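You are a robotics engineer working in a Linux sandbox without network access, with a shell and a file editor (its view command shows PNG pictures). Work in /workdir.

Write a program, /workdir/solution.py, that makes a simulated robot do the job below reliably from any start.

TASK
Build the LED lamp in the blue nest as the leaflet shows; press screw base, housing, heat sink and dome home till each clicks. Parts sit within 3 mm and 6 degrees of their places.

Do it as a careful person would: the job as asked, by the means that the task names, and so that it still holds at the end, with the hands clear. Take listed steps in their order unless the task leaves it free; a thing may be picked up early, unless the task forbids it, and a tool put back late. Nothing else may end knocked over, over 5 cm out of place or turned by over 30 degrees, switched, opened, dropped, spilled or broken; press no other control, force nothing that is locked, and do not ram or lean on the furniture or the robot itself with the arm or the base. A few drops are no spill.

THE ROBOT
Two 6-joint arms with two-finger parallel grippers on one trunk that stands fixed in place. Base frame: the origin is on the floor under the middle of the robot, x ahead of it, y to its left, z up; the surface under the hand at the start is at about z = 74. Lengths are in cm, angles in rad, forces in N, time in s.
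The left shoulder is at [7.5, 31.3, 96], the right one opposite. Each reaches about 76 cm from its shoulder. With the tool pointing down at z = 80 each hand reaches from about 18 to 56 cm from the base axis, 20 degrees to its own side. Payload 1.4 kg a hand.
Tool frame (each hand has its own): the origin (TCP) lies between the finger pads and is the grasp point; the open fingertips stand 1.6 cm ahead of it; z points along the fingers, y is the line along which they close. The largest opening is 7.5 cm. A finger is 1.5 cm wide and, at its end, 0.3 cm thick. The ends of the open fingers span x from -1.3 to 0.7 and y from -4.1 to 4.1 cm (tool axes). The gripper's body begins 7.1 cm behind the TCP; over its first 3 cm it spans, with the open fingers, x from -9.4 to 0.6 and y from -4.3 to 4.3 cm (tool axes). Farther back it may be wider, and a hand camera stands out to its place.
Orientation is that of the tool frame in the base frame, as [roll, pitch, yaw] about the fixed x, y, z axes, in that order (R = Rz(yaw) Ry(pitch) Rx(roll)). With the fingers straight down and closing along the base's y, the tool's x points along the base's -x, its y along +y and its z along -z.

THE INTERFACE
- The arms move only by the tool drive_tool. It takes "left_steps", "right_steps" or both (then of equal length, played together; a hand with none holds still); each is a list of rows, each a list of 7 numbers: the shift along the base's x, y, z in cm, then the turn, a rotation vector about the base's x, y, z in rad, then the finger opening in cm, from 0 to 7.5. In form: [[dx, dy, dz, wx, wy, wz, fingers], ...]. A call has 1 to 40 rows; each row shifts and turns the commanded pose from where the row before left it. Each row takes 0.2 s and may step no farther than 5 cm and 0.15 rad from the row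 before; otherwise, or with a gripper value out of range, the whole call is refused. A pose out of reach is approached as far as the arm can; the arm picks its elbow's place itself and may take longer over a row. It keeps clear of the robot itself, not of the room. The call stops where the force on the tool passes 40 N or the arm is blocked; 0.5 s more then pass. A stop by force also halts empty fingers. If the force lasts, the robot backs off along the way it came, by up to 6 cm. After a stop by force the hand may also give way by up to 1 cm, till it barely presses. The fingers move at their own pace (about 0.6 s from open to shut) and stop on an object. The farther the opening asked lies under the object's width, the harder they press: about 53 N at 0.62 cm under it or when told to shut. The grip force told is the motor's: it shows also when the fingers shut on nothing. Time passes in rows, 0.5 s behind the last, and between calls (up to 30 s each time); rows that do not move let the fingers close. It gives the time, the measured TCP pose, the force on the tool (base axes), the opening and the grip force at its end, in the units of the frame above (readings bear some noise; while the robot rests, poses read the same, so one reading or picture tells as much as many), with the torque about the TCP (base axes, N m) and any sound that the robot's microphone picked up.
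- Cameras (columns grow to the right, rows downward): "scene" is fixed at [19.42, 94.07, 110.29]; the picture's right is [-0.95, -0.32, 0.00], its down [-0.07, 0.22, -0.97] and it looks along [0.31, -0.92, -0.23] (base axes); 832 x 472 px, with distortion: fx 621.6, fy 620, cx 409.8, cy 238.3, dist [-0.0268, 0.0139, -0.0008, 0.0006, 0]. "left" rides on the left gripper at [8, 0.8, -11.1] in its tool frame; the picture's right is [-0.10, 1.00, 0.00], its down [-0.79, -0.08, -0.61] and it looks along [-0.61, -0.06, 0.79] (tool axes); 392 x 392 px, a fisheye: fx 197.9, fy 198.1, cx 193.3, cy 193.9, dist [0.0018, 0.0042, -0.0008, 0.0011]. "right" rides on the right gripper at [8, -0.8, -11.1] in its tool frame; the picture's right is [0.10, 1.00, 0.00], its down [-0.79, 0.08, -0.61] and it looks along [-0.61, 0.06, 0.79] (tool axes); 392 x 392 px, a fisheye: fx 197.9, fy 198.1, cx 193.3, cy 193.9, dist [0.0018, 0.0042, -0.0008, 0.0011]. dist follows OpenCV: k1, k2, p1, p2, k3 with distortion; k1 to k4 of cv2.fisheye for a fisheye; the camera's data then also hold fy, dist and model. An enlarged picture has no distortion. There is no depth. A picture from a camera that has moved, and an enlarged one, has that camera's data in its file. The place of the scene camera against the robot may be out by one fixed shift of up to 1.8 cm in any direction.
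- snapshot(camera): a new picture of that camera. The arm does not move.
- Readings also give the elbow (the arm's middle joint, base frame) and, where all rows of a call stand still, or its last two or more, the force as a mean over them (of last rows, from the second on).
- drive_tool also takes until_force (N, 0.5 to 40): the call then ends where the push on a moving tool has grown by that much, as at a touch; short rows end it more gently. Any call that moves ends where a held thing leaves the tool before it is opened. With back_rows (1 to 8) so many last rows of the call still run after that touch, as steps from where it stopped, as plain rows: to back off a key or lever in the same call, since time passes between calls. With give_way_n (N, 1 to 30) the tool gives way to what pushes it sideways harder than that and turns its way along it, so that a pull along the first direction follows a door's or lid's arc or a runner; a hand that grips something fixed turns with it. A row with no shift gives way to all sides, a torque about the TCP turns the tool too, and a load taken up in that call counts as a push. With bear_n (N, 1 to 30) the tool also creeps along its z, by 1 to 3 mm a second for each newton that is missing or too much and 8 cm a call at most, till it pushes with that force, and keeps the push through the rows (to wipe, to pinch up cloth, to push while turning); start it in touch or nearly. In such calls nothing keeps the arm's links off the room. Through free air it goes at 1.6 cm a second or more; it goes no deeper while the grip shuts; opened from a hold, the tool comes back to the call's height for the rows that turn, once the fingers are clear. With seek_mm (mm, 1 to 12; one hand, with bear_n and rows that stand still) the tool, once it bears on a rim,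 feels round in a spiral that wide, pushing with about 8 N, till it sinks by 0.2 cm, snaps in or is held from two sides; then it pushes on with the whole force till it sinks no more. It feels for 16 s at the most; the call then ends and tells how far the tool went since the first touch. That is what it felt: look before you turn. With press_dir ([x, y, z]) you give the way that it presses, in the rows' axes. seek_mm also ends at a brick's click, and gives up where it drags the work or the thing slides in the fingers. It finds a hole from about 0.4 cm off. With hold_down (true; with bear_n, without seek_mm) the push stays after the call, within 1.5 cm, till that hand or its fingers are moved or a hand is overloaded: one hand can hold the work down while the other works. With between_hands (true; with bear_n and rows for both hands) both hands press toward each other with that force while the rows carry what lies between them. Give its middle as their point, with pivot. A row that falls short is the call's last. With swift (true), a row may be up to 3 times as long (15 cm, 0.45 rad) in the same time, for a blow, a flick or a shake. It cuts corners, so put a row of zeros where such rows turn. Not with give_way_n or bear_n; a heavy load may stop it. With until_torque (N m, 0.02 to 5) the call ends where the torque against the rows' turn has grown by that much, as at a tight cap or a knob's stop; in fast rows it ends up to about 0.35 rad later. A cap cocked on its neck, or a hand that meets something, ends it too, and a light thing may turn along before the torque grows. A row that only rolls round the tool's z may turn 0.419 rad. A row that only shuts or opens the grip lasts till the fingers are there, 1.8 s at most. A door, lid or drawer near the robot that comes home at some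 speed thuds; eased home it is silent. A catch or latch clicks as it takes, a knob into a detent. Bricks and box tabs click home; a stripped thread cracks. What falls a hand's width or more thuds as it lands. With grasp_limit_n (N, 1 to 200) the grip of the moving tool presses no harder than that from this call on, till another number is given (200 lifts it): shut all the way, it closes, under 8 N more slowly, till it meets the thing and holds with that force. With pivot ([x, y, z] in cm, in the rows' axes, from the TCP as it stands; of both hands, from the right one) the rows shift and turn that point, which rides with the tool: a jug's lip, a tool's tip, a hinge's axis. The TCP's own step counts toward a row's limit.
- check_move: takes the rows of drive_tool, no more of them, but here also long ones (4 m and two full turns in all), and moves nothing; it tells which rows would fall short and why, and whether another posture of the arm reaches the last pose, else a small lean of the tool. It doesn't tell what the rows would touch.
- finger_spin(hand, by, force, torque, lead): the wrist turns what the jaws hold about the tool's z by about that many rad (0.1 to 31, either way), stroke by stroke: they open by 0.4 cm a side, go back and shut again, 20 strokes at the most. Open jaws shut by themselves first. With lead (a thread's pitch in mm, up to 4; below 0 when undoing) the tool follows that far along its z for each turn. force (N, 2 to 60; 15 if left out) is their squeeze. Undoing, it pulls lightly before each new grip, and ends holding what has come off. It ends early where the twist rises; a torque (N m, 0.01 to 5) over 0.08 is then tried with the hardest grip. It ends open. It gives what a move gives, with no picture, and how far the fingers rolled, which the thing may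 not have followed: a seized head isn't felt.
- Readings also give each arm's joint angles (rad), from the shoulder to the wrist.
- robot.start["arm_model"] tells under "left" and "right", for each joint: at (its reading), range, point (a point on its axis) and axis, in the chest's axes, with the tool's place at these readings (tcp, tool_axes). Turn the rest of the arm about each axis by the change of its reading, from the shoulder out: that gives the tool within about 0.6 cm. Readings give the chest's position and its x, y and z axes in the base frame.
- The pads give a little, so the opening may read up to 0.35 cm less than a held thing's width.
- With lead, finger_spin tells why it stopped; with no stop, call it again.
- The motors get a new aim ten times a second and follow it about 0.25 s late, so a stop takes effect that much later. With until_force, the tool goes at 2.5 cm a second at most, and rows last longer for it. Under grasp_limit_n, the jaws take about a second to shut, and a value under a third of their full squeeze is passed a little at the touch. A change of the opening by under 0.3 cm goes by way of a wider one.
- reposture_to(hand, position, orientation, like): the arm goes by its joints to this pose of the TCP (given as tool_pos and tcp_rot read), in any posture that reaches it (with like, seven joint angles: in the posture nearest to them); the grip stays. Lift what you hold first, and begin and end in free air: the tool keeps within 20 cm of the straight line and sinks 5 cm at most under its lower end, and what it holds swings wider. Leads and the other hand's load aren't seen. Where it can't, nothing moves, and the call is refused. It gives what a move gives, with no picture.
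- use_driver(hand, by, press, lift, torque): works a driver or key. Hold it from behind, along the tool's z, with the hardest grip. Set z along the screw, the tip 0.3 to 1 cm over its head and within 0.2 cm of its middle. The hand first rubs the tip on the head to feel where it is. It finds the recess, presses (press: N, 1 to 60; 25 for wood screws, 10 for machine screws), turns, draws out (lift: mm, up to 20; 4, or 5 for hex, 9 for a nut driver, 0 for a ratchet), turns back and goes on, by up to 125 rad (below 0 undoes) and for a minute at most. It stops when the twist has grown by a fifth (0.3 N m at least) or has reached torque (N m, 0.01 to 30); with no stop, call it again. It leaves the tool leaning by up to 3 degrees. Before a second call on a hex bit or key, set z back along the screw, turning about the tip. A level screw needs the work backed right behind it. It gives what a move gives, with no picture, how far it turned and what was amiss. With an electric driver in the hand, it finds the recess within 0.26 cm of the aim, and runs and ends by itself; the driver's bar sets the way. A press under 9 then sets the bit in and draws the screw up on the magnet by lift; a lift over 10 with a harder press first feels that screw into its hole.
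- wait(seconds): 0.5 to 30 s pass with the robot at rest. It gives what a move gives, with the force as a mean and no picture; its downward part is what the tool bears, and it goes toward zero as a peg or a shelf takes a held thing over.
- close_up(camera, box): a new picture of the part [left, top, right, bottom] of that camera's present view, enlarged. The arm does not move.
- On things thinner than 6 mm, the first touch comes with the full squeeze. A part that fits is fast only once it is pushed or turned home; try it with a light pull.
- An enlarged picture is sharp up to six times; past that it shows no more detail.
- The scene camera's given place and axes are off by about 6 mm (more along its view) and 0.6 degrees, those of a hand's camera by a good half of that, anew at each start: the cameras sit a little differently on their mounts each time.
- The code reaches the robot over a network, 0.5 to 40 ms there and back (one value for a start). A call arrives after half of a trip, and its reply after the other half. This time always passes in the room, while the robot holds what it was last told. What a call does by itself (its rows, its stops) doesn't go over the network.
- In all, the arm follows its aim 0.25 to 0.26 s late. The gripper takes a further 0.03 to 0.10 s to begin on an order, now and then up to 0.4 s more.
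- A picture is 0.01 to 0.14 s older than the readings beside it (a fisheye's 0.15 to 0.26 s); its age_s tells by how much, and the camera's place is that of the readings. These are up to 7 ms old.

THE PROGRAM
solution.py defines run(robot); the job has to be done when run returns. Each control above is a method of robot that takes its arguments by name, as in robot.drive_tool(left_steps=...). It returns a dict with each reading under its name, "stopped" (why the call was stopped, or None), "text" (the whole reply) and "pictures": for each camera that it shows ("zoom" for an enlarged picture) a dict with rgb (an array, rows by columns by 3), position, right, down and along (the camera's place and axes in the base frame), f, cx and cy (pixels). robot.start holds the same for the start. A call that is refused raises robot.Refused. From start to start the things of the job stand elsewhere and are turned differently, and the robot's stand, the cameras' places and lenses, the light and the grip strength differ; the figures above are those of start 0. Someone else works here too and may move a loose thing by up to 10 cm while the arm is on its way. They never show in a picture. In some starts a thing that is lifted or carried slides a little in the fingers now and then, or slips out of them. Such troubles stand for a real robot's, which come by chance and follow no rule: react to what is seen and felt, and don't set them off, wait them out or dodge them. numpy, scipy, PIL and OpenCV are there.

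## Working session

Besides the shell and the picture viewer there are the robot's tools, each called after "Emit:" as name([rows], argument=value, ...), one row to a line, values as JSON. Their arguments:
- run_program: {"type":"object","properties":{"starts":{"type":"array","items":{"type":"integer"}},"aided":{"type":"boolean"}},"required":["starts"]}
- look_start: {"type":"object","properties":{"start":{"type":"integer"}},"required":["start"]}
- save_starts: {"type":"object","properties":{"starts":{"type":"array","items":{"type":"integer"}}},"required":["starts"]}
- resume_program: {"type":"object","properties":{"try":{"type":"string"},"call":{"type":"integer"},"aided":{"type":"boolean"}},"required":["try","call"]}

Start 0 reads:
t: 0.0
left_tool_pos: [23.35, 49.36, 100.48]
left_tcp_rot: [3.121, -0.002, -3.136]
left_contact_force: [-0.8, 1.3, -0.6]
left_ft_torque: [0.03, 0.01, 0.0]
left_opening: 7.5
left_finger_force: 0.0
left_joint angles: [-0.719, 0.065, 0.0, 1.66, 1.405, 1.588, -0.714]
left_elbow: [8.79, 32.41, 122.29]
right_tool_pos: [32.07, -9.77, 96.7]
right_tcp_rot: [3.141, 0.01, -3.14]
right_contact_force: [0.3, -0.5, 1.1]
right_ft_torque: [-0.01, 0.03, -0.04]
right_opening: 7.5
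right_finger_force: 0.1
right_joint angles: [0.588, 0.354, 0.0, 1.456, 1.323, 1.576, 0.586]
right_elbow: [15.29, -23.79, 120.79]
chest position: [0.0, -0.02, 96.0]
chest axes: [[1.0, -0.0002, 0.0], [0.0002, 1.0, 0.0], [0.0, 0.0, 1.0]]
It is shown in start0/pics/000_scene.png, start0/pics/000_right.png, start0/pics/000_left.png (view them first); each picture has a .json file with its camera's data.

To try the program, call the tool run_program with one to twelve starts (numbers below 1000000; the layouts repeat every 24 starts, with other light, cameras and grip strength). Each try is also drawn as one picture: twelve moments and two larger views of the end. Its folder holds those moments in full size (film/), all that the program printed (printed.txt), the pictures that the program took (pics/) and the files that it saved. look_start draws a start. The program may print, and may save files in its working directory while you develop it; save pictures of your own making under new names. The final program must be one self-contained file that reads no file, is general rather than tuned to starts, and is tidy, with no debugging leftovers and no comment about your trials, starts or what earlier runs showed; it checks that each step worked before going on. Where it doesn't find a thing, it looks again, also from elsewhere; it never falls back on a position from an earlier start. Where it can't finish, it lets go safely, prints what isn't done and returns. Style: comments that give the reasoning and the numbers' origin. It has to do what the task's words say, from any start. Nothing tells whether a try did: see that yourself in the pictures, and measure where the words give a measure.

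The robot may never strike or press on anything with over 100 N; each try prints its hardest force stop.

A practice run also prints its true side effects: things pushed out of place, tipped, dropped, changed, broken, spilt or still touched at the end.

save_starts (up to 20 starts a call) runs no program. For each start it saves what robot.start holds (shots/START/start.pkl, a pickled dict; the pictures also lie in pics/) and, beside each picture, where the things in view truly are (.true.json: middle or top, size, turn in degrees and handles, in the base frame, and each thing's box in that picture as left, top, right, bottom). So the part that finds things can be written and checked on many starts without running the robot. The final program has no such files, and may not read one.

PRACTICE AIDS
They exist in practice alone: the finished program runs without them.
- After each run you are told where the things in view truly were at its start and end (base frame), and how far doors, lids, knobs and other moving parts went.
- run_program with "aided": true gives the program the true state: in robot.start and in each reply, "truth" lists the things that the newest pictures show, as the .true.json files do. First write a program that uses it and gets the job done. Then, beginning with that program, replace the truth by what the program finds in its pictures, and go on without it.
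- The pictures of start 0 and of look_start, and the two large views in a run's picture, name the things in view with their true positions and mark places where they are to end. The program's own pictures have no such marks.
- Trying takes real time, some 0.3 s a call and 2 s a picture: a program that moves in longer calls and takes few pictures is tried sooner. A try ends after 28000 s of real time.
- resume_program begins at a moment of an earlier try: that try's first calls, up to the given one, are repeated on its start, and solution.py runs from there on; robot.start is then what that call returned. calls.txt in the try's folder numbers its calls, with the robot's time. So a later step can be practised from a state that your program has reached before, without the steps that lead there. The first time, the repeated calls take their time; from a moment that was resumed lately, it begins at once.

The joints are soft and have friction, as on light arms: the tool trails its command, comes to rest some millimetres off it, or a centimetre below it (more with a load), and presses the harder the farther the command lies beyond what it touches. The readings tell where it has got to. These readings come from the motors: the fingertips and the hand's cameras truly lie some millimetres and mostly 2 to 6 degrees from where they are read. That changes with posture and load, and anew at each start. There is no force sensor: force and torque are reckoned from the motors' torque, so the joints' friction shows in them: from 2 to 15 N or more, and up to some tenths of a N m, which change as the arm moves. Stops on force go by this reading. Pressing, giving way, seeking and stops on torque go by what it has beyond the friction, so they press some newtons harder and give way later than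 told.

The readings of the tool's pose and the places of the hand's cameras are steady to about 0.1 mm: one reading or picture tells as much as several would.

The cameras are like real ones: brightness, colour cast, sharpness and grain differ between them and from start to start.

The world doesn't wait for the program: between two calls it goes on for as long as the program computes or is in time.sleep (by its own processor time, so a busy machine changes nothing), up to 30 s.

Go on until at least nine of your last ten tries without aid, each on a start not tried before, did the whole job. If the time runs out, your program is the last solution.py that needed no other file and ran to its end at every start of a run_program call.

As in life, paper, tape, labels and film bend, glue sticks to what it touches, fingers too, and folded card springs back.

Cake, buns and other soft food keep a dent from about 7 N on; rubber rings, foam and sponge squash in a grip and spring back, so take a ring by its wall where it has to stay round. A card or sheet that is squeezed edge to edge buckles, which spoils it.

```bash
cd /workdir; ls -laR . | head -50; for f in start0/pics/*.json; do echo $f; cat $f; echo; done; nproc; free -g; python3 -V; pip list 2>/dev/null
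```

```text
.:
total 16
drwxr-xr-x  4 agent agent 4096 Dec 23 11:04 .
drwxr-xr-x 22 root  root  4096 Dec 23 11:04 ..
drwxr-xr-x  2 agent agent 4096 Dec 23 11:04 pics
drwxr-xr-x  3 agent agent 4096 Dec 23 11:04 start0

./pics:
total 8
drwxr-xr-x 2 agent agent 4096 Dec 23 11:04 .
drwxr-xr-x 4 agent agent 4096 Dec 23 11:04 ..

./start0:
total 12
drwxr-xr-x 3 agent agent 4096 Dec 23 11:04 .
drwxr-xr-x 4 agent agent 4096 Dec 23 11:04 ..
drwxr-xr-x 2 agent agent 4096 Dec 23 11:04 pics

./start0/pics:
total 1056
drwxr-xr-x 2 agent agent   4096 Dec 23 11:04 .
drwxr-xr-x 3 agent agent   4096 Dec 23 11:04 ..
-rw-r--r-- 1 agent agent    271 Jan  1  1970 000_left.json
-rw-r--r-- 1 agent agent 251925 Jan  1  1970 000_left.png
-rw-r--r-- 1 agent agent    271 Jan  1  1970 000_right.json
-rw-r--r-- 1 agent agent 232613 Jan  1  1970 000_right.png
-rw-r--r-- 1 agent agent    276 Jan  1  1970 000_scene.json
-rw-r--r-- 1 agent agent 571133 Jan  1  1970 000_scene.png
start0/pics/000_left.json
{"position": [15.35, 49.88, 111.6], "right": [0.0908, 0.9957, 0.0209], "down": [0.7889, -0.0847, 0.6087], "along": [0.6078, -0.0388, -0.7932], "f": 197.9, "cx": 193.3, "cy": 193.9, "fy": 198.1, "dist": [0.0018, 0.0042, -0.0008, 0.0011], "model": "fisheye", "age_s": 0.21}
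start0/pics/000_right.json
{"position": [24.02, -10.58, 107.7], "right": [-0.101, 0.9949, 0.0001], "down": [0.7809, 0.0792, 0.6197], "along": [0.6165, 0.0627, -0.7849], "f": 197.9, "cx": 193.3, "cy": 193.9, "fy": 198.1, "dist": [0.0018, 0.0042, -0.0008, 0.0011], "model": "fisheye", "age_s": 0.204}
start0/pics/000_scene.json
{"position": [19.42, 94.07, 110.29], "right": [-0.9486, -0.3165, 0.0], "down": [-0.0723, 0.2166, -0.9736], "along": [0.3081, -0.9235, -0.2284], "f": 621.6, "cx": 409.8, "cy": 238.3, "fy": 620.0, "dist": [-0.0268, 0.0139, -0.0008, 0.0006, 0], "model": "radial", "age_s": 0.035}
2
               total        used        free      shared  buff/cache   available
Mem:               3           0           3           0           0           3
Swap:              0           0           0
Python 3.13.15
```

View /workdir/start0/pics/000_scene.png

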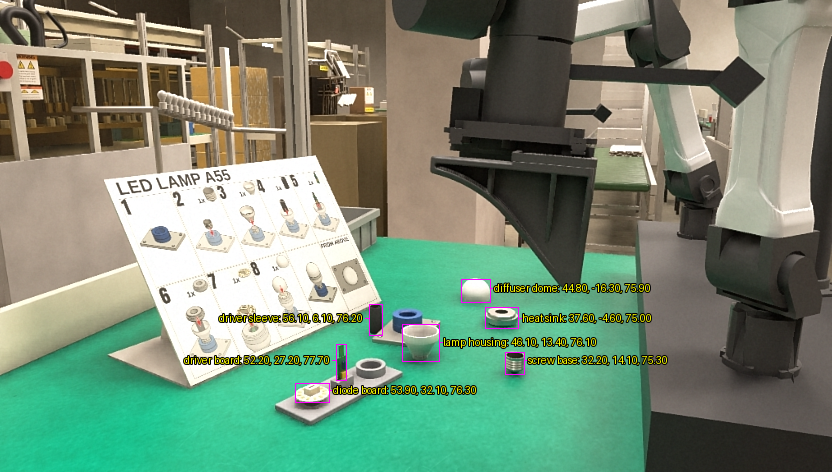

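View /workdir/start0/pics/000_right.png

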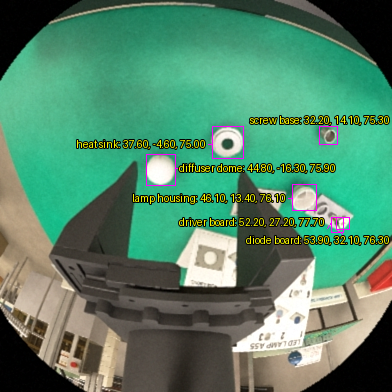

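View /workdir/start0/pics/000_left.png

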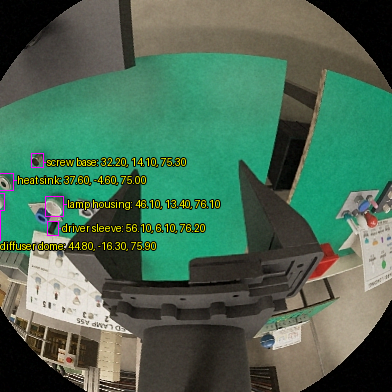

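Emit:
save_starts(starts=[0,1,2,3,4,5,6,7,8,9,10,11])

```text
shots/0: start.pkl, pics/000_scene.true.json, pics/000_right.true.json, pics/000_left.true.json
shots/1: start.pkl, pics/000_scene.true.json, pics/000_right.true.json, pics/000_left.true.json
shots/2: start.pkl, pics/000_scene.true.json, pics/000_right.true.json, pics/000_left.true.json
shots/3: start.pkl, pics/000_scene.true.json, pics/000_right.true.json, pics/000_left.true.json
shots/4: start.pkl, pics/000_scene.true.json, pics/000_right.true.json, pics/000_left.true.json
shots/5: start.pkl, pics/000_scene.true.json, pics/000_right.true.json, pics/000_left.true.json
shots/6: start.pkl, pics/000_scene.true.json, pics/000_right.true.json, pics/000_left.true.json
shots/7: start.pkl, pics/000_scene.true.json, pics/000_right.true.json, pics/000_left.true.json
shots/8: start.pkl, pics/000_scene.true.json, pics/000_right.true.json, pics/000_left.true.json
shots/9: start.pkl, pics/000_scene.true.json, pics/000_right.true.json, pics/000_left.true.json
shots/10: start.pkl, pics/000_scene.true.json, pics/000_right.true.json, pics/000_left.true.json
shots/11: start.pkl, pics/000_scene.true.json, pics/000_right.true.json, pics/000_left.true.json
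```

```bash
cd /workdir; cat > solution.py <<'EOF'
import numpy as np, pickle
from PIL import Image
def run(robot):
    s = robot.start
    print({k: v for k, v in s.items() if k != 'pictures'})
    boxes = {'leaf':[95,145,385,395], 'l1':[115,180,245,270],'l2':[220,165,345,255],'l3':[150,255,280,365],'l4':[250,230,380,335],
      'tray':[270,335,410,430],'nest':[360,295,450,365],'parts':[450,270,540,385]}
    for n,b in boxes.items():
        r = robot.close_up(camera='scene', box=b)
        print(n, r['text'], {k:(v if k!='rgb' else v.shape) for k,v in r['pictures']['zoom'].items()})
EOF
```

```text
(no output)
```

Emit:
run_program(starts=[0], aided=true)

```text
start 0: the program ran to its end; ended at 0 s after 8 calls; force stops 0; side effects: none; picture: runs/002_start0/film.png
truly, at the start (base frame, cm): driver sleeve middle [56.1, 6.1, 76.2], turned -142.0 degrees; driver board middle [52.2, 27.2, 77.7], turned -110.0 degrees; diode board middle [53.9, 32.1, 76.3], turned -110.0 degrees; screw base middle [32.2, 14.1, 75.3], turned 134.0 degrees; lamp housing middle [46.1, 13.4, 76.1], turned 85.0 degrees; heat sink middle [37.6, -4.6, 75.0], turned -111.0 degrees; diffuser dome middle [44.8, -16.3, 75.9], turned -89.0 degrees
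truly, at the end (base frame, cm): driver sleeve middle [56.1, 6.1, 76.2], turned -142.0 degrees; driver board middle [52.2, 27.2, 77.7], turned -110.0 degrees; diode board middle [53.9, 32.1, 76.3], turned -110.0 degrees; screw base middle [32.2, 14.1, 75.3], turned 134.0 degrees; lamp housing middle [46.1, 13.4, 76.1], turned 85.0 degrees; heat sink middle [37.6, -4.6, 75.0], turned -111.0 degrees; diffuser dome middle [44.8, -16.3, 75.9], turned -89.0 degrees
0, 0.0004], [0.0099, 0.0004, -1.0]]}}}
leaf 1.87 times; it has an f, cx and cy of its own {'position': array([ 19.42,  94.07, 110.29]), 'right': array([-0.9486, -0.3165,  0.    ]), 'down': array([-0.0723,  0.2166, -0.9736]), 'along': array([ 0.3081, -0.9235, -0.2284]), 'f': 1165.4, 'cx': 736.9, 'cy': 176.2, 'age_s': 0.032, 'rgb': (474, 832, 3)}
l1 5.22 times; it has an f, cx and cy of its own {'position': array([ 19.42,  94.07, 110.29]), 'right': array([-0.9486, -0.3165,  0.    ]), 'down': array([-0.0723,  0.2166, -0.9736]), 'along': array([ 0.3081, -0.9235, -0.2284]), 'f': 3242.1, 'cx': 1620.4, 'cy': 306.0, 'age_s': 0.029, 'rgb': (474, 832, 3)}
l2 5.23 times; it has an f, cx and cy of its own {'position': array([ 19.42,  94.07, 110.29]), 'right': array([-0.9486, -0.3165,  0.    ]), 'down': array([-0.0723,  0.2166, -0.9736]), 'along': array([ 0.3081, -0.9235, -0.2284]), 'f': 3253.9, 'cx': 1083.7, 'cy': 385.3, 'age_s': 0.025, 'rgb': (474, 832, 3)}
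l3 4.26 times; it has an f, cx and cy of its own {'position': array([ 19.42,  94.07, 110.29]), 'right': array([-0.9486, -0.3165,  0.    ]), 'down': array([-0.0723,  0.2166, -0.9736]), 'along': array([ 0.3081, -0.9235, -0.2284]), 'f': 2649.5, 'cx': 1250.1, 'cy': -71.5, 'age_s': 0.022, 'rgb': (474, 832, 3)}
l4 4.49 times; it has an f, cx and cy of its own {'position': array([ 19.42,  94.07, 110.29]), 'right': array([-0.9486, -0.3165,  0.    ]), 'down': array([-0.0723,  0.2166, -0.9736]), 'along': array([ 0.3081, -0.9235, -0.2284]), 'f': 2788.3, 'cx': 842.3, 'cy': 37.3, 'age_s': 0.018, 'rgb': (474, 832, 3)}
tray 4.93 times; it has an f, cx and cy of its own {'position': array([ 19.42,  94.07, 110.29]), 'right': array([-0.9486, -0.3165,  0.    ]), 'down': array([-0.0723,  0.2166, -0.9736]), 'along': array([ 0.3081, -0.9235, -0.2284]), 'f': 3066.4, 'cx': 762.1, 'cy': -479.0, 'age_s': 0.015, 'rgb': (474, 832, 3)}
nest 6.73 times; it has an f, cx and cy of its own {'position': array([ 19.42,  94.07, 110.29]), 'right': array([-0.9486, -0.3165,  0.    ]), 'down': array([-0.0723,  0.2166, -0.9736]), 'along': array([ 0.3081, -0.9235, -0.2284]), 'f': 4180.9, 'cx': 448.6, 'cy': -382.7, 'age_s': 0.045, 'rgb': (474, 832, 3)}
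parts 4.09 times; it has an f, cx and cy of its own {'position': array([ 19.42,  94.07, 110.29]), 'right': array([-0.9486, -0.3165,  0.    ]), 'down': array([-0.0723,  0.2166, -0.9736]), 'along': array([ 0.3081, -0.9235, -0.2284]), 'f': 2543.7, 'cx': 66.6, 'cy': -130.2, 'age_s': 0.041, 'rgb': (474, 832, 3)}
```

```bash
cd /workdir; find runs | head -50; cat runs/002_start0/printed.txt | head -c 9000; echo; cat runs/002_start0/calls.txt; cat shots/0/pics/000_scene.true.json
```

```text
runs
runs/002_start0
runs/002_start0/film
runs/002_start0/film/01_0s.png
runs/002_start0/film/11_0s.png
runs/002_start0/film/09_0s.png
runs/002_start0/film/03_0s.png
runs/002_start0/film/06_0s.png
runs/002_start0/film/02_0s.png
runs/002_start0/film/00_0s.png
runs/002_start0/film/04_0s.png
runs/002_start0/film/10_0s.png
runs/002_start0/film/08_0s.png
runs/002_start0/film/07_0s.png
runs/002_start0/film/05_0s.png
runs/002_start0/calls.txt
runs/002_start0/solution.py
runs/002_start0/printed.txt
runs/002_start0/pics
runs/002_start0/pics/007_zoom.json
runs/002_start0/pics/004_zoom.png
runs/002_start0/pics/008_zoom.png
runs/002_start0/pics/000_scene.png
runs/002_start0/pics/003_zoom.json
runs/002_start0/pics/005_zoom.png
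runs/002_start0/pics/000_left.json
runs/002_start0/pics/000_left.png
runs/002_start0/pics/002_zoom.json
runs/002_start0/pics/000_scene.json
runs/002_start0/pics/007_zoom.png
runs/002_start0/pics/008_zoom.json
runs/002_start0/pics/000_right.png
runs/002_start0/pics/001_zoom.png
runs/002_start0/pics/001_zoom.json
runs/002_start0/pics/006_zoom.json
runs/002_start0/pics/006_zoom.png
runs/002_start0/pics/004_zoom.json
runs/002_start0/pics/003_zoom.png
runs/002_start0/pics/002_zoom.png
runs/002_start0/pics/005_zoom.json
runs/002_start0/pics/000_right.json
runs/002_start0/film.png
{'stopped': None, 'text': 't: 0.0\nleft_tool_pos: [23.35, 49.36, 100.48]\nleft_tcp_rot: [3.121, -0.002, -3.136]\nleft_contact_force: [-0.8, 1.3, -0.6]\nleft_ft_torque: [0.03, 0.01, 0.0]\nleft_opening: 7.5\nleft_finger_force: 0.0\nleft_joint angles: [-0.719, 0.065, 0.0, 1.66, 1.405, 1.588, -0.714]\nleft_elbow: [8.79, 32.41, 122.29]\nright_tool_pos: [32.07, -9.77, 96.7]\nright_tcp_rot: [3.141, 0.01, -3.14]\nright_contact_force: [0.3, -0.5, 1.1]\nright_ft_torque: [-0.01, 0.03, -0.04]\nright_opening: 7.5\nright_finger_force: 0.1\nright_joint angles: [0.588, 0.354, 0.0, 1.456, 1.323, 1.576, 0.586]\nright_elbow: [15.29, -23.79, 120.79]\nchest position: [0.0, -0.02, 96.0]\nchest axes: [[1.0, -0.0002, 0.0], [0.0002, 1.0, 0.0], [0.0, 0.0, 1.0]]', 't': 0.0, 'left_tool_pos': [23.35, 49.36, 100.48], 'left_tcp_rot': [3.121, -0.002, -3.136], 'left_contact_force': [-0.8, 1.3, -0.6], 'left_ft_torque': [0.03, 0.01, 0.0], 'left_opening': 7.5, 'left_finger_force': 0.0, 'left_joint angles': [-0.719, 0.065, 0.0, 1.66, 1.405, 1.588, -0.714], 'left_elbow': [8.79, 32.41, 122.29], 'right_tool_pos': [32.07, -9.77, 96.7], 'right_tcp_rot': [3.141, 0.01, -3.14], 'right_contact_force': [0.3, -0.5, 1.1], 'right_ft_torque': [-0.01,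 0.03, -0.04], 'right_opening': 7.5, 'right_finger_force': 0.1, 'right_joint angles': [0.588, 0.354, 0.0, 1.456, 1.323, 1.576, 0.586], 'right_elbow': [15.29, -23.79, 120.79], 'chest position': [0.0, -0.02, 96.0], 'chest axes': [[1.0, -0.0002, 0.0], [0.0002, 1.0, 0.0], [0.0, 0.0, 1.0]], 'truth': [{'name': 'driver sleeve', 'centre': [56.1, 6.1, 76.2], 'size': [2.1, 2.1, 4.4], 'yaw': -142.0, 'tilt': 0, 'foot_top_z': [74.0, 78.4]}, {'name': 'driver board', 'centre': [52.2, 27.2, 77.7], 'size': [1.5, 1.2, 5.8], 'yaw': -110.0, 'tilt': 0, 'foot_top_z': [74.8, 80.6]}, {'name': 'diode board', 'centre': [53.9, 32.1, 76.3], 'size': [4.1, 4.1, 1.0], 'yaw': -110.0, 'tilt': 0, 'foot_top_z': [75.8, 76.8]}, {'name': 'screw base', 'centre': [32.2, 14.1, 75.3], 'size': [2.6, 2.6, 2.6], 'yaw': 134.0, 'tilt': 0, 'foot_top_z': [74.0, 76.6]}, {'name': 'lamp housing', 'centre': [46.1, 13.4, 76.1], 'size': [5.4, 5.4, 4.2], 'yaw': 85.0, 'tilt': 0, 'foot_top_z': [74.0, 78.2]}, {'name': 'heat sink', 'centre': [37.6, -4.6, 75.0], 'size': [5.4, 5.4, 2.0], 'yaw': -111.0, 'tilt': 0, 'foot_top_z': [74.0, 76.0]}, {'name': 'diffuser dome', 'centre': [44.8, -16.3, 75.9], 'size': [5.5, 5.5, 3.8], 'yaw': -89.0, 'tilt': 0, 'foot_top_z': [74.0, 77.8]}], 'arm_model': {'left': {'at': [-0.71925, 0.0651, 0.0, 1.65981, 1.40464, 1.58755, -0.71419], 'range': [[-2.58309, 3.01942], [-1.53589, 2.05949], [0.0, 0.0], [0.03491, 3.05433], [-1.53589, 1.53589], [0.03491, 3.10669], [-2.05949, 2.05949]], 'point': [[6.0, 30.0, -4.09], [7.51, 31.32, 0.0], [7.51, 31.32, 0.0], [8.8, 32.45, 26.34], [27.71, 49.0, 28.51], [30.74, 51.66, 21.16], [27.76, 49.13, 17.58]], 'axis': [[0.0, 0.0, -1.0], [-0.6588, 0.7524, 0.0], [0.0, 0.0, 0.0], [-0.6588, 0.7524, 0.0], [-0.6588, 0.7524, 0.0], [0.7523, 0.6587, 0.012], [0.002, -0.0205, 0.9998]],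 'slides': [False, False, False, False, False, False, False], 'tcp': [23.34, 49.38, 4.49], 'tool_axes': [[-1.0, -0.0051, 0.0019], [-0.005, 0.9998, 0.0205], [-0.002, 0.0205, -0.9998]]}, 'right': {'at': [0.5887, 0.3543, 0.0, 1.45595, 1.32279, 1.57603, 0.58678], 'range': [[-2.58309, 3.01942], [-1.53589, 2.05949], [0.0, 0.0], [0.03491, 3.05433], [-1.53589, 1.53589], [0.03491, 3.10669], [-2.05949, 2.05949]], 'point': [[6.0, -30.0, -4.09], [7.66, -28.89, 0.0], [7.66, -28.89, 0.0], [15.28, -23.8, 24.76], [36.26, -9.79, 24.77], [39.6, -7.57, 17.41], [36.35, -9.76, 13.84]], 'axis': [[0.0, 0.0, 1.0], [-0.5553, 0.8316, 0.0], [0.0, 0.0, 0.0], [-0.5553, 0.8316, 0.0], [-0.5553, 0.8316, 0.0], [-0.8316, -0.5553, -0.0084], [0.0099, 0.0004, -1.0]], 'slides': [False, False, False, False, False, False, False], 'tcp': [32.08, -9.76, 0.7], 'tool_axes': [[-1.0, -0.0019, -0.0099], [-0.0019, 1.0, 0.0004], [0.0099, 0.0004, -1.0]]}}}
leaf 1.87 times; it has an f, cx and cy of its own {'position': array([ 19.42,  94.07, 110.29]), 'right': array([-0.9486, -0.3165,  0.    ]), 'down': array([-0.0723,  0.2166, -0.9736]), 'along': array([ 0.3081, -0.9235, -0.2284]), 'f': 1165.4, 'cx': 736.9, 'cy': 176.2, 'age_s': 0.032, 'rgb': (474, 832, 3)}
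l1 5.22 times; it has an f, cx and cy of its own {'position': array([ 19.42,  94.07, 110.29]), 'right': array([-0.9486, -0.3165,  0.    ]), 'down': array([-0.0723,  0.2166, -0.9736]), 'along': array([ 0.3081, -0.9235, -0.2284]), 'f': 3242.1, 'cx': 1620.4, 'cy': 306.0, 'age_s': 0.029, 'rgb': (474, 832, 3)}
l2 5.23 times; it has an f, cx and cy of its own {'position': array([ 19.42,  94.07, 110.29]), 'right': array([-0.9486, -0.3165,  0.    ]), 'down': array([-0.0723,  0.2166, -0.9736]), 'along': array([ 0.3081, -0.9235, -0.2284]), 'f': 3253.9, 'cx': 1083.7, 'cy': 385.3, 'age_s': 0.025, 'rgb': (474, 832, 3)}
l3 4.26 times; it has an f, cx and cy of its own {'position': array([ 19.42,  94.07, 110.29]), 'right': array([-0.9486, -0.3165,  0.    ]), 'down': array([-0.0723,  0.2166, -0.9736]), 'along': array([ 0.3081, -0.9235, -0.2284]), 'f': 2649.5, 'cx': 1250.1, 'cy': -71.5, 'age_s': 0.022, 'rgb': (474, 832, 3)}
l4 4.49 times; it has an f, cx and cy of its own {'position': array([ 19.42,  94.07, 110.29]), 'right': array([-0.9486, -0.3165,  0.    ]), 'down': array([-0.0723,  0.2166, -0.9736]), 'along': array([ 0.3081, -0.9235, -0.2284]), 'f': 2788.3, 'cx': 842.3, 'cy': 37.3, 'age_s': 0.018, 'rgb': (474, 832, 3)}
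tray 4.93 times; it has an f, cx and cy of its own {'position': array([ 19.42,  94.07, 110.29]), 'right': array([-0.9486, -0.3165,  0.    ]), 'down': array([-0.0723,  0.2166, -0.9736]), 'along': array([ 0.3081, -0.9235, -0.2284]), 'f': 3066.4, 'cx': 762.1, 'cy': -479.0, 'age_s': 0.015, 'rgb': (474, 832, 3)}
nest 6.73 times; it has an f, cx and cy of its own {'position': array([ 19.42,  94.07, 110.29]), 'right': array([-0.9486, -0.3165,  0.    ]), 'down': array([-0.0723,  0.2166, -0.9736]), 'along': array([ 0.3081, -0.9235, -0.2284]), 'f': 4180.9, 'cx': 448.6, 'cy': -382.7, 'age_s': 0.045, 'rgb': (474, 832, 3)}
parts 4.09 times; it has an f, cx and cy of its own {'position': array([ 19.42,  94.07, 110.29]), 'right': array([-0.9486, -0.3165,  0.    ]), 'down': array([-0.0723,  0.2166, -0.9736]), 'along': array([ 0.3081, -0.9235, -0.2284]), 'f': 2543.7, 'cx': 66.6, 'cy': -130.2, 'age_s': 0.041, 'rgb': (474, 832, 3)}

1 0.0 s close_up
2 0.1 s close_up
3 0.1 s close_up
4 0.1 s close_up
5 0.1 s close_up
6 0.2 s close_up
7 0.2 s close_up
8 0.2 s close_up
{"time_s": 0.0, "things": [{"name": "driver sleeve", "centre": [56.1, 6.1, 76.2], "size": [2.1, 2.1, 4.4], "yaw": -142.0, "tilt": 0, "foot_top_z": [74.0, 78.4], "box": [369, 304, 382, 335]}, {"name": "driver board", "centre": [52.2, 27.2, 77.7], "size": [1.5, 1.2, 5.8], "yaw": -110.0, "tilt": 0, "foot_top_z": [74.8, 80.6], "box": [336, 344, 346, 380]}, {"name": "diode board", "centre": [53.9, 32.1, 76.3], "size": [4.1, 4.1, 1.0], "yaw": -110.0, "tilt": 0, "foot_top_z": [75.8, 76.8], "box": [295, 383, 329, 402]}, {"name": "screw base", "centre": [32.2, 14.1, 75.3], "size": [2.6, 2.6, 2.6], "yaw": 134.0, "tilt": 0, "foot_top_z": [74.0, 76.6], "box": [505, 352, 524, 374]}, {"name": "lamp housing", "centre": [46.1, 13.4, 76.1], "size":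 [5.4, 5.4, 4.2], "yaw": 85.0, "tilt": 0, "foot_top_z": [74.0, 78.2], "box": [402, 324, 439, 361]}, {"name": "heat sink", "centre": [37.6, -4.6, 75.0], "size": [5.4, 5.4, 2.0], "yaw": -111.0, "tilt": 0, "foot_top_z": [74.0, 76.0], "box": [485, 307, 518, 328]}, {"name": "diffuser dome", "centre": [44.8, -16.3, 75.9], "size": [5.5, 5.5, 3.8], "yaw": -89.0, "tilt": 0, "foot_top_z": [74.0, 77.8], "box": [461, 279, 490, 302]}]}
```

View /workdir/runs/002_start0/pics/001_zoom.png

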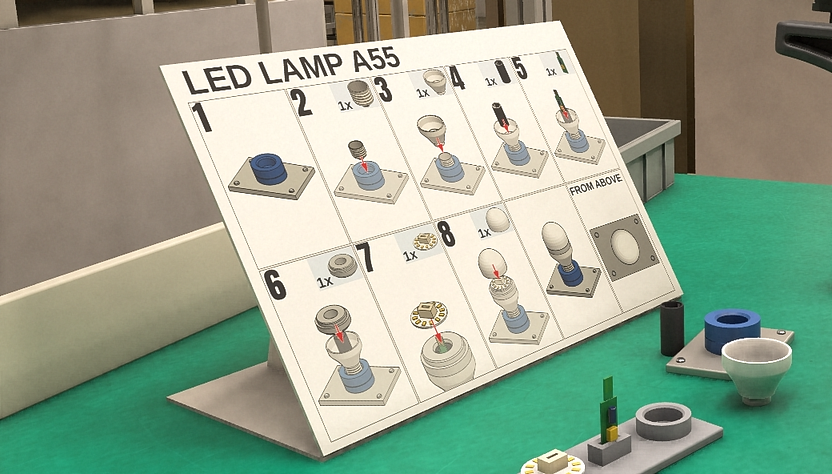

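View /workdir/runs/002_start0/pics/002_zoom.png

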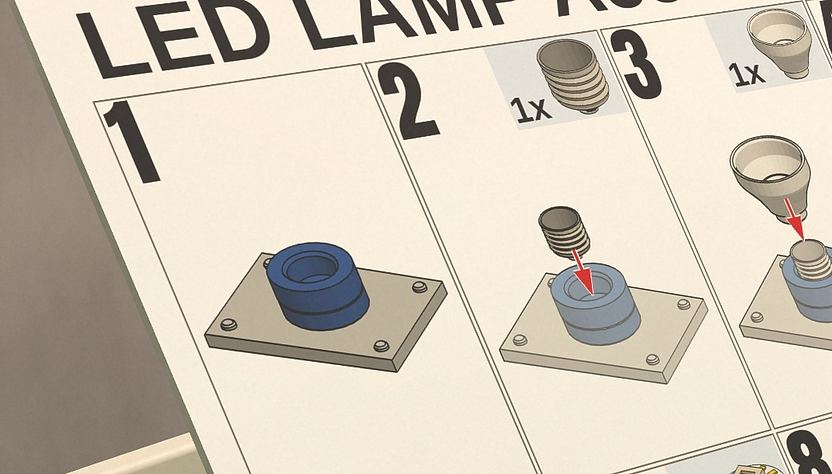

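View /workdir/runs/002_start0/pics/003_zoom.png

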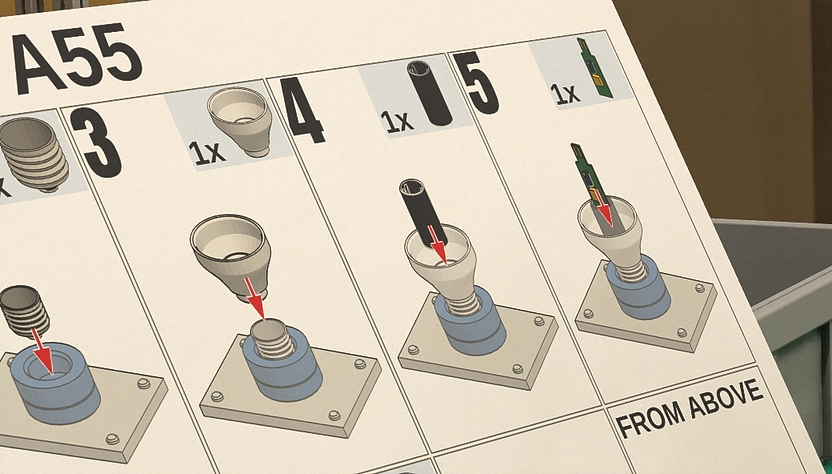

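View /workdir/runs/002_start0/pics/004_zoom.png

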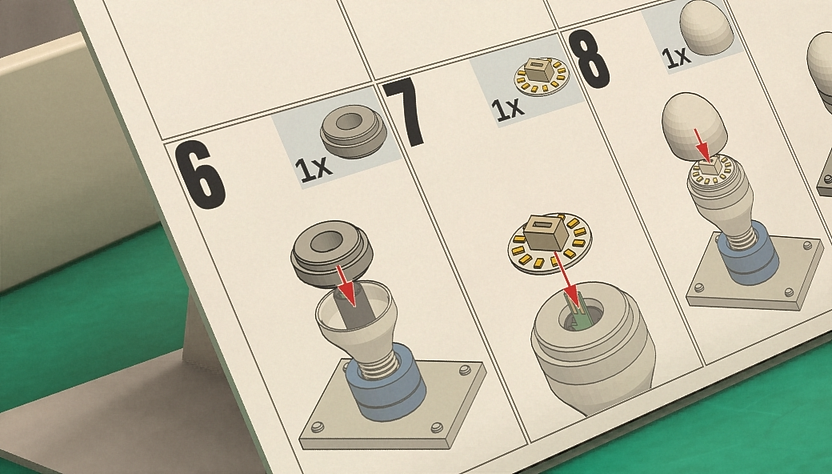

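View /workdir/runs/002_start0/pics/005_zoom.png

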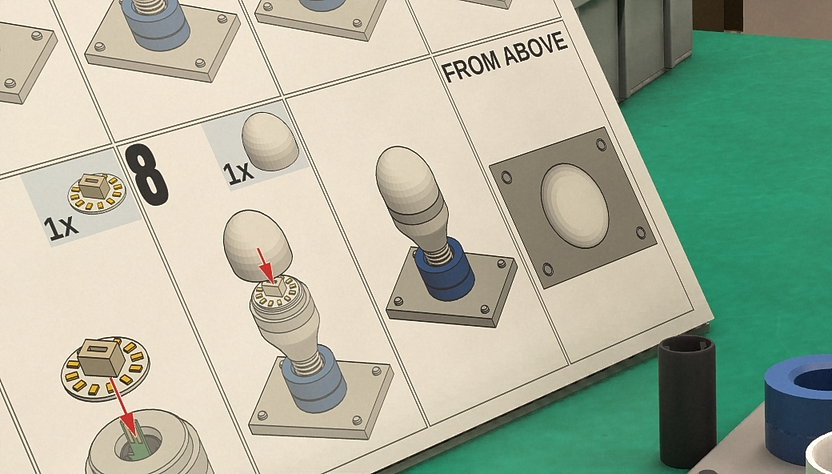

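View /workdir/runs/002_start0/pics/006_zoom.png

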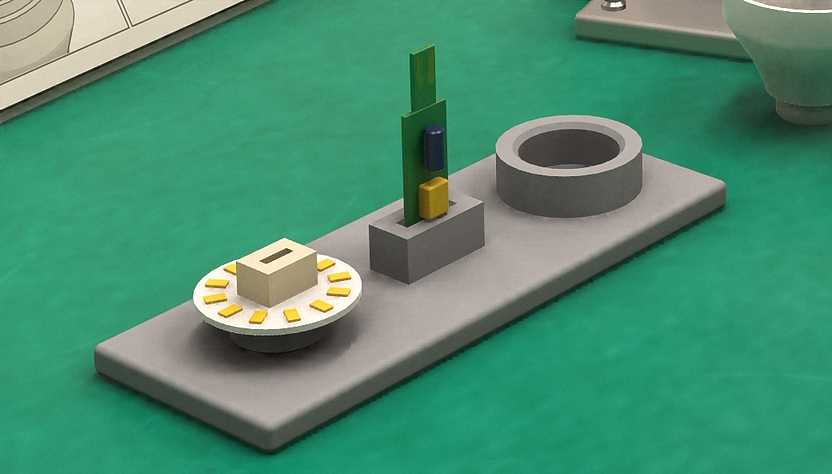

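View /workdir/runs/002_start0/pics/007_zoom.png

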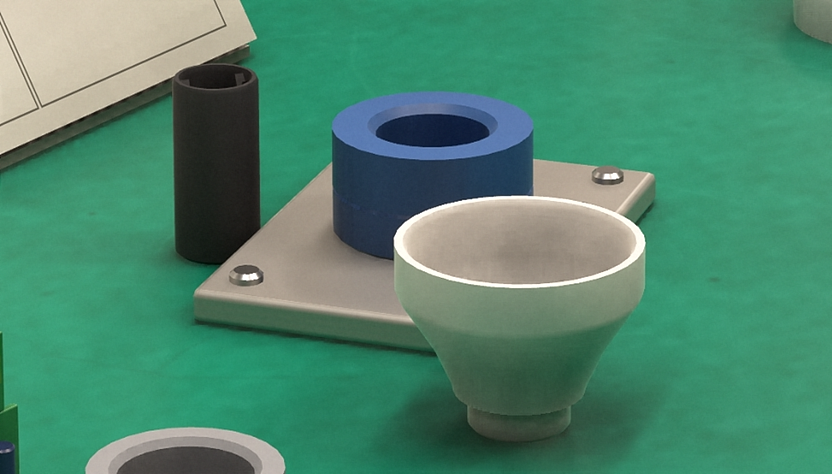

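View /workdir/runs/002_start0/pics/008_zoom.png

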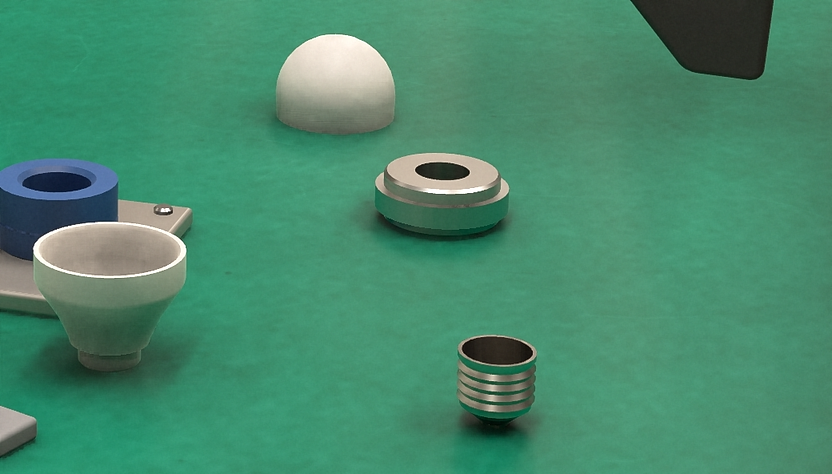

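View /workdir/runs/002_start0/film.png

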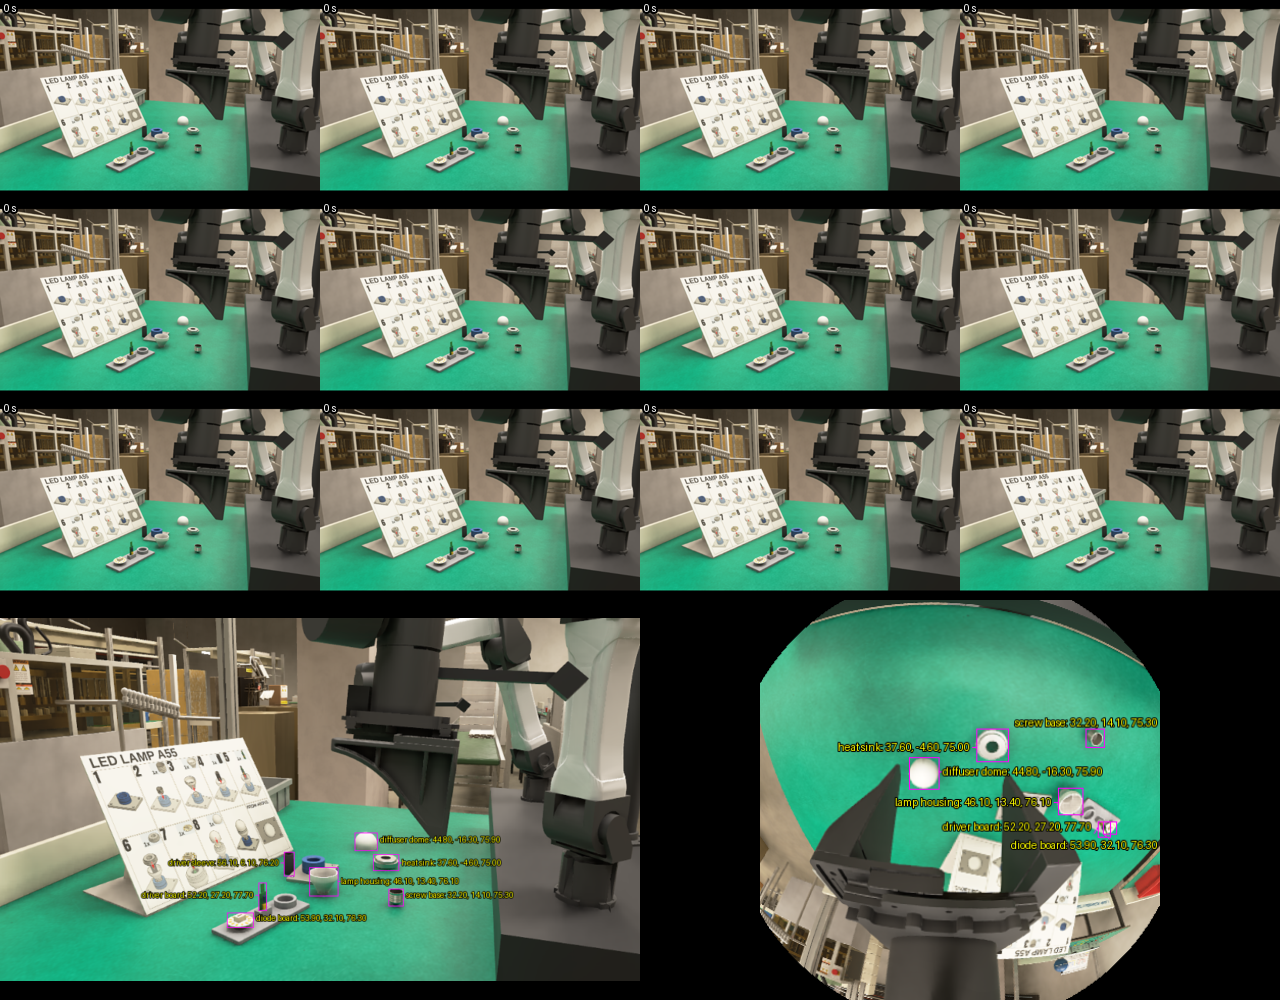

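```bash
cd /workdir; mkdir -p dev; cat > dev/mont.py <<'EOF'
import sys, cv2, numpy as np
def mont(files, cols, out, scale=1.0, crop=None):
    ims=[cv2.imread(f) if isinstance(f,str) else f for f in files]
    if crop: ims=[i[crop[1]:crop[3],crop[0]:crop[2]] for i in ims]
    ims=[cv2.resize(i,None,fx=scale,fy=scale,interpolation=cv2.INTER_AREA if scale<1 else cv2.INTER_CUBIC) for i in ims]
    h=max(i.shape[0] for i in ims); w=max(i.shape[1] for i in ims)
    rows=(len(ims)+cols-1)//cols
    M=np.zeros((rows*h,cols*w,3),np.uint8)
    for k,i in enumerate(ims):
        M[k//cols*h:k//cols*h+i.shape[0],k%cols*w:k%cols*w+i.shape[1]]=i
    cv2.imwrite(out,M)
if __name__=='__main__':
    mont(sys.argv[4:],int(sys.argv[2]),sys.argv[1],float(sys.argv[3]))
EOF
python3 dev/mont.py /tmp/m.png 3 0.75 $(for i in $(seq 0 11); do echo shots/$i/pics/000_scene.png; done)
python3 - <<'EOF'
import pickle, json, numpy as np
for i in range(12):
    s=pickle.load(open(f'/workdir/shots/{i}/start.pkl','rb'))
    p=s['pictures']['scene']
    print(i, p['position'], p['along'], p['f'], s['left_tool_pos'], s['right_tool_pos'], s['chest position'])
    T={}
    for c in ('scene','left','right'):
        for t in json.load(open(f'/workdir/shots/{i}/pics/000_{c}.true.json'))['things']: T[t['name']]=t
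    print('   ', '; '.join(f"{n} {t['centre']} {t['yaw']:.0f} {t['size']}" for n,t in sorted(T.items())))
EOF
```

```text
0 [ 19.42  94.07 110.29] [ 0.3081 -0.9235 -0.2284] 621.6 [23.35, 49.36, 100.48] [32.07, -9.77, 96.7] [0.0, -0.02, 96.0]
    diffuser dome [44.8, -16.3, 75.9] -89 [5.5, 5.5, 3.8]; diode board [53.9, 32.1, 76.3] -110 [4.1, 4.1, 1.0]; driver board [52.2, 27.2, 77.7] -110 [1.5, 1.2, 5.8]; driver sleeve [56.1, 6.1, 76.2] -142 [2.1, 2.1, 4.4]; heat sink [37.6, -4.6, 75.0] -111 [5.4, 5.4, 2.0]; lamp housing [46.1, 13.4, 76.1] 85 [5.4, 5.4, 4.2]; screw base [32.2, 14.1, 75.3] 134 [2.6, 2.6, 2.6]
1 [ -68.92 -163.04  166.18] [ 0.5006  0.7749 -0.3859] 621.6 [29.08, 41.4, 96.41] [31.37, -23.46, 96.73] [-0.01, -0.01, 96.01]
    diffuser dome [26.7, -9.1, 75.9] -170 [5.5, 5.5, 3.8]; diode board [49.9, 20.7, 76.3] -103 [4.1, 4.1, 1.0]; driver board [48.8, 15.6, 77.7] -103 [1.5, 1.2, 5.8]; driver sleeve [33.8, -28.3, 76.2] -19 [2.1, 2.1, 4.4]; heat sink [33.7, 2.6, 75.0] -5 [5.4, 5.4, 2.0]; lamp housing [47.0, -25.2, 76.1] 115 [5.4, 5.4, 4.2]; leaflet [69.2, -6.5, 87.3] -98 [42.0, 19.3, 26.5]; parts holder [48.8, 15.6, 75.0] -103 [17.0, 6.4, 2.0]; screw base [26.4, 16.2, 75.3] 82 [2.6, 2.6, 2.6]
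2 [ 10.32 -66.23 109.22] [ 0.4734  0.8354 -0.2793] 621.6 [24.04, 48.56, 101.83] [31.8, -10.09, 96.72] [0.0, -0.01, 95.99]
    diffuser dome [37.8, 8.3, 75.9] -123 [5.5, 5.5, 3.8]; diode board [50.4, 28.2, 76.3] -98 [4.1, 4.1, 1.0]; driver board [49.7, 23.1, 77.7] -98 [1.5, 1.2, 5.8]; driver sleeve [58.6, 6.5, 76.2] 54 [2.1, 2.1, 4.4]; heat sink [31.4, -3.4, 75.0] 56 [5.4, 5.4, 2.0]; lamp housing [46.1, -15.8, 76.1] 50 [5.4, 5.4, 4.2]; parts holder [49.7, 23.1, 75.0] -98 [17.0, 6.4, 2.0]; screw base [40.1, -7.2, 75.3] 163 [2.6, 2.6, 2.6]
3 [ 10.42 -80.06 108.87] [ 0.3283  0.9011 -0.2831] 621.6 [29.28, 41.18, 96.47] [32.75, -22.1, 100.98] [0.02, -0.01, 96.01]
    diffuser dome [53.7, -23.1, 75.9] 177 [5.5, 5.5, 3.8]; diode board [56.0, 17.0, 76.3] -123 [4.1, 4.1, 1.0]; driver board [53.2, 12.6, 77.7] -123 [1.5, 1.2, 5.8]; driver sleeve [29.4, -26.7, 76.2] 151 [2.1, 2.1, 4.4]; heat sink [36.6, -14.7, 75.0] 82 [5.4, 5.4, 2.0]; lamp housing [45.4, -18.2, 76.1] 97 [5.4, 5.4, 4.2]; parts holder [53.2, 12.6, 75.0] -123 [17.0, 6.4, 2.0]; screw base [42.0, 8.7, 75.3] 168 [2.6, 2.6, 2.6]
4 [ 21.86 -92.69 134.98] [ 0.2029  0.8837 -0.4217] 621.6 [33.58, 21.0, 99.31] [26.91, -5.38, 99.71] [-0.01, -0.01, 96.0]
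    diffuser dome [57.7, 6.1, 75.9] 18 [5.5, 5.5, 3.8]; diode board [46.6, 37.4, 76.3] -101 [4.1, 4.1, 1.0]; driver board [45.6, 32.3, 77.7] -101 [1.5, 1.2, 5.8]; driver sleeve [52.2, -5.6, 76.2] -127 [2.1, 2.1, 4.4]; heat sink [38.6, -13.6, 75.0] 59 [5.4, 5.4, 2.0]; lamp housing [40.6, 12.1, 76.1] 91 [5.4, 5.4, 4.2]; parts holder [45.6, 32.3, 75.0] -101 [17.0, 6.4, 2.0]; screw base [64.2, 6.4, 75.3] -175 [2.6, 2.6, 2.6]
5 [-55.53 -34.96 135.87] [ 0.8227  0.4066 -0.3973] 621.6 [23.25, 49.89, 96.57] [31.64, -10.74, 96.72] [-0.0, -0.01, 96.0]
    diffuser dome [34.4, 9.5, 75.9] 63 [5.5, 5.5, 3.8]; diode board [50.1, 30.5, 76.3] -99 [4.1, 4.1, 1.0]; driver board [49.2, 25.3, 77.7] -99 [1.5, 1.2, 5.8]; driver sleeve [57.8, 4.6, 76.2] 119 [2.1, 2.1, 4.4]; heat sink [30.4, -8.6, 75.0] 0 [5.4, 5.4, 2.0]; lamp housing [46.6, -9.8, 76.1] 3 [5.4, 5.4, 4.2]; parts holder [49.2, 25.3, 75.0] -99 [17.0, 6.4, 2.0]; screw base [31.0, 2.5, 75.3] 7 [2.6, 2.6, 2.6]
6 [ -5.92 105.86 116.91] [ 0.4764 -0.8371 -0.2689] 621.6 [36.49, 26.76, 96.69] [28.11, -43.35, 98.69] [-0.01, 0.01, 95.99]
    diffuser dome [62.1, -1.7, 75.9] -120 [5.5, 5.5, 3.8]; diode board [36.1, 29.0, 76.3] -63 [4.1, 4.1, 1.0]; driver board [38.4, 24.4, 77.7] -63 [1.5, 1.2, 5.8]; driver sleeve [48.7, -17.2, 76.2] 99 [2.1, 2.1, 4.4]; heat sink [38.0, 8.3, 75.0] -52 [5.4, 5.4, 2.0]; lamp housing [62.9, 16.5, 76.1] 38 [5.4, 5.4, 4.2]; parts holder [38.4, 24.4, 75.0] -63 [17.0, 6.4, 2.0]; screw base [54.0, 1.4, 75.3] -164 [2.6, 2.6, 2.6]
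7 [ -9.94  76.25 116.46] [ 0.5095 -0.8174 -0.2689] 621.6 [25.02, 47.48, 101.4] [27.05, -45.0, 100.59] [-0.01, -0.0, 96.01]
    diffuser dome [30.8, 2.6, 75.9] -105 [5.5, 5.5, 3.8]; diode board [56.4, 24.3, 76.3] -118 [4.1, 4.1, 1.0]; driver board [54.0, 19.7, 77.7] -118 [1.5, 1.2, 5.8]; driver sleeve [39.8, 11.0, 76.2] -155 [2.1, 2.1, 4.4]; heat sink [46.2, -13.0, 75.0] -129 [5.4, 5.4, 2.0]; lamp housing [40.1, -24.2, 76.1] -67 [5.4, 5.4, 4.2]; screw base [54.2, -20.7, 75.3] -148 [2.6, 2.6, 2.6]
8 [  6.41 -97.42 120.12] [ 0.3624  0.8831 -0.2981] 621.6 [24.7, 47.86, 96.67] [31.94, -9.68, 96.67] [0.0, -0.0, 95.99]
    diffuser dome [47.6, -8.5, 75.9] 100 [5.5, 5.5, 3.8]; diode board [49.0, 29.6, 76.3] -89 [4.1, 4.1, 1.0]; driver board [49.0, 24.4, 77.7] -89 [1.5, 1.2, 5.8]; driver sleeve [55.2, 3.8, 76.2] -13 [2.1, 2.1, 4.4]; heat sink [54.0, -17.3, 75.0] -99 [5.4, 5.4, 2.0]; lamp housing [34.6, -8.5, 76.1] 50 [5.4, 5.4, 4.2]; parts holder [49.0, 24.4, 75.0] -89 [17.0, 6.4, 2.0]; screw base [56.4, 24.3, 75.3] 88 [2.6, 2.6, 2.6]
9 [ -12.33 -105.05  128.79] [ 0.4596  0.8126 -0.3583] 621.6 [28.13, 43.19, 99.27] [32.85, -21.88, 96.71] [-0.01, -0.01, 96.0]
    diffuser dome [51.2, -38.0, 75.9] 152 [5.5, 5.5, 3.8]; diode board [41.8, 11.4, 76.3] -107 [4.1, 4.1, 1.0]; driver board [40.2, 6.4, 77.7] -107 [1.5, 1.2, 5.8]; driver sleeve [39.5, -11.9, 76.2] 34 [2.1, 2.1, 4.4]; heat sink [49.9, -20.7, 75.0] -103 [5.4, 5.4, 2.0]; lamp housing [56.1, 9.2, 76.1] -43 [5.4, 5.4, 4.2]; parts holder [40.2, 6.4, 75.0] -107 [17.0, 6.4, 2.0]; screw base [32.1, -10.9, 75.3] 55 [2.6, 2.6, 2.6]
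10 [  9.37 -99.89 130.19] [ 0.3505  0.8586 -0.3742] 621.6 [26.23, 46.21, 99.56] [29.72, -15.16, 99.78] [-0.0, 0.0, 95.99]
    diffuser dome [44.3, -17.4, 75.9] 97 [5.5, 5.5, 3.8]; diode board [46.2, 26.3, 76.3] -119 [4.1, 4.1, 1.0]; driver board [43.7, 21.7, 77.7] -119 [1.5, 1.2, 5.8]; driver sleeve [45.5, -9.9, 76.2] 47 [2.1, 2.1, 4.4]; heat sink [34.4, -18.7, 75.0] -59 [5.4, 5.4, 2.0]; lamp housing [63.2, -1.8, 76.1] 23 [5.4, 5.4, 4.2]; parts holder [43.7, 21.7, 75.0] -119 [17.0, 6.4, 2.0]; screw base [63.1, 7.5, 75.3] -155 [2.6, 2.6, 2.6]
11 [  2.9   65.75 111.22] [ 0.5163 -0.8037 -0.2959] 615.3 [27.08, 4.33, 96.74] [21.92, -50.78, 99.51] [0.01, -0.0, 95.99]
    diffuser dome [54.8, -11.8, 75.9] -88 [5.5, 5.5, 3.8]; diode board [32.2, 19.9, 76.3] -57 [4.1, 4.1, 1.0]; driver board [35.1, 15.6, 77.7] -57 [1.5, 1.2, 5.8]; driver sleeve [53.2, -33.8, 76.2] -72 [2.1, 2.1, 4.4]; heat sink [53.2, 6.9, 75.0] 127 [5.4, 5.4, 2.0]; lamp housing [54.1, -25.9, 76.1] 111 [5.4, 5.4, 4.2]; parts holder [35.1, 15.6, 75.0] -57 [17.0, 6.4, 2.0]; screw base [31.0, -16.4, 75.3] -35 [2.6, 2.6, 2.6]
```

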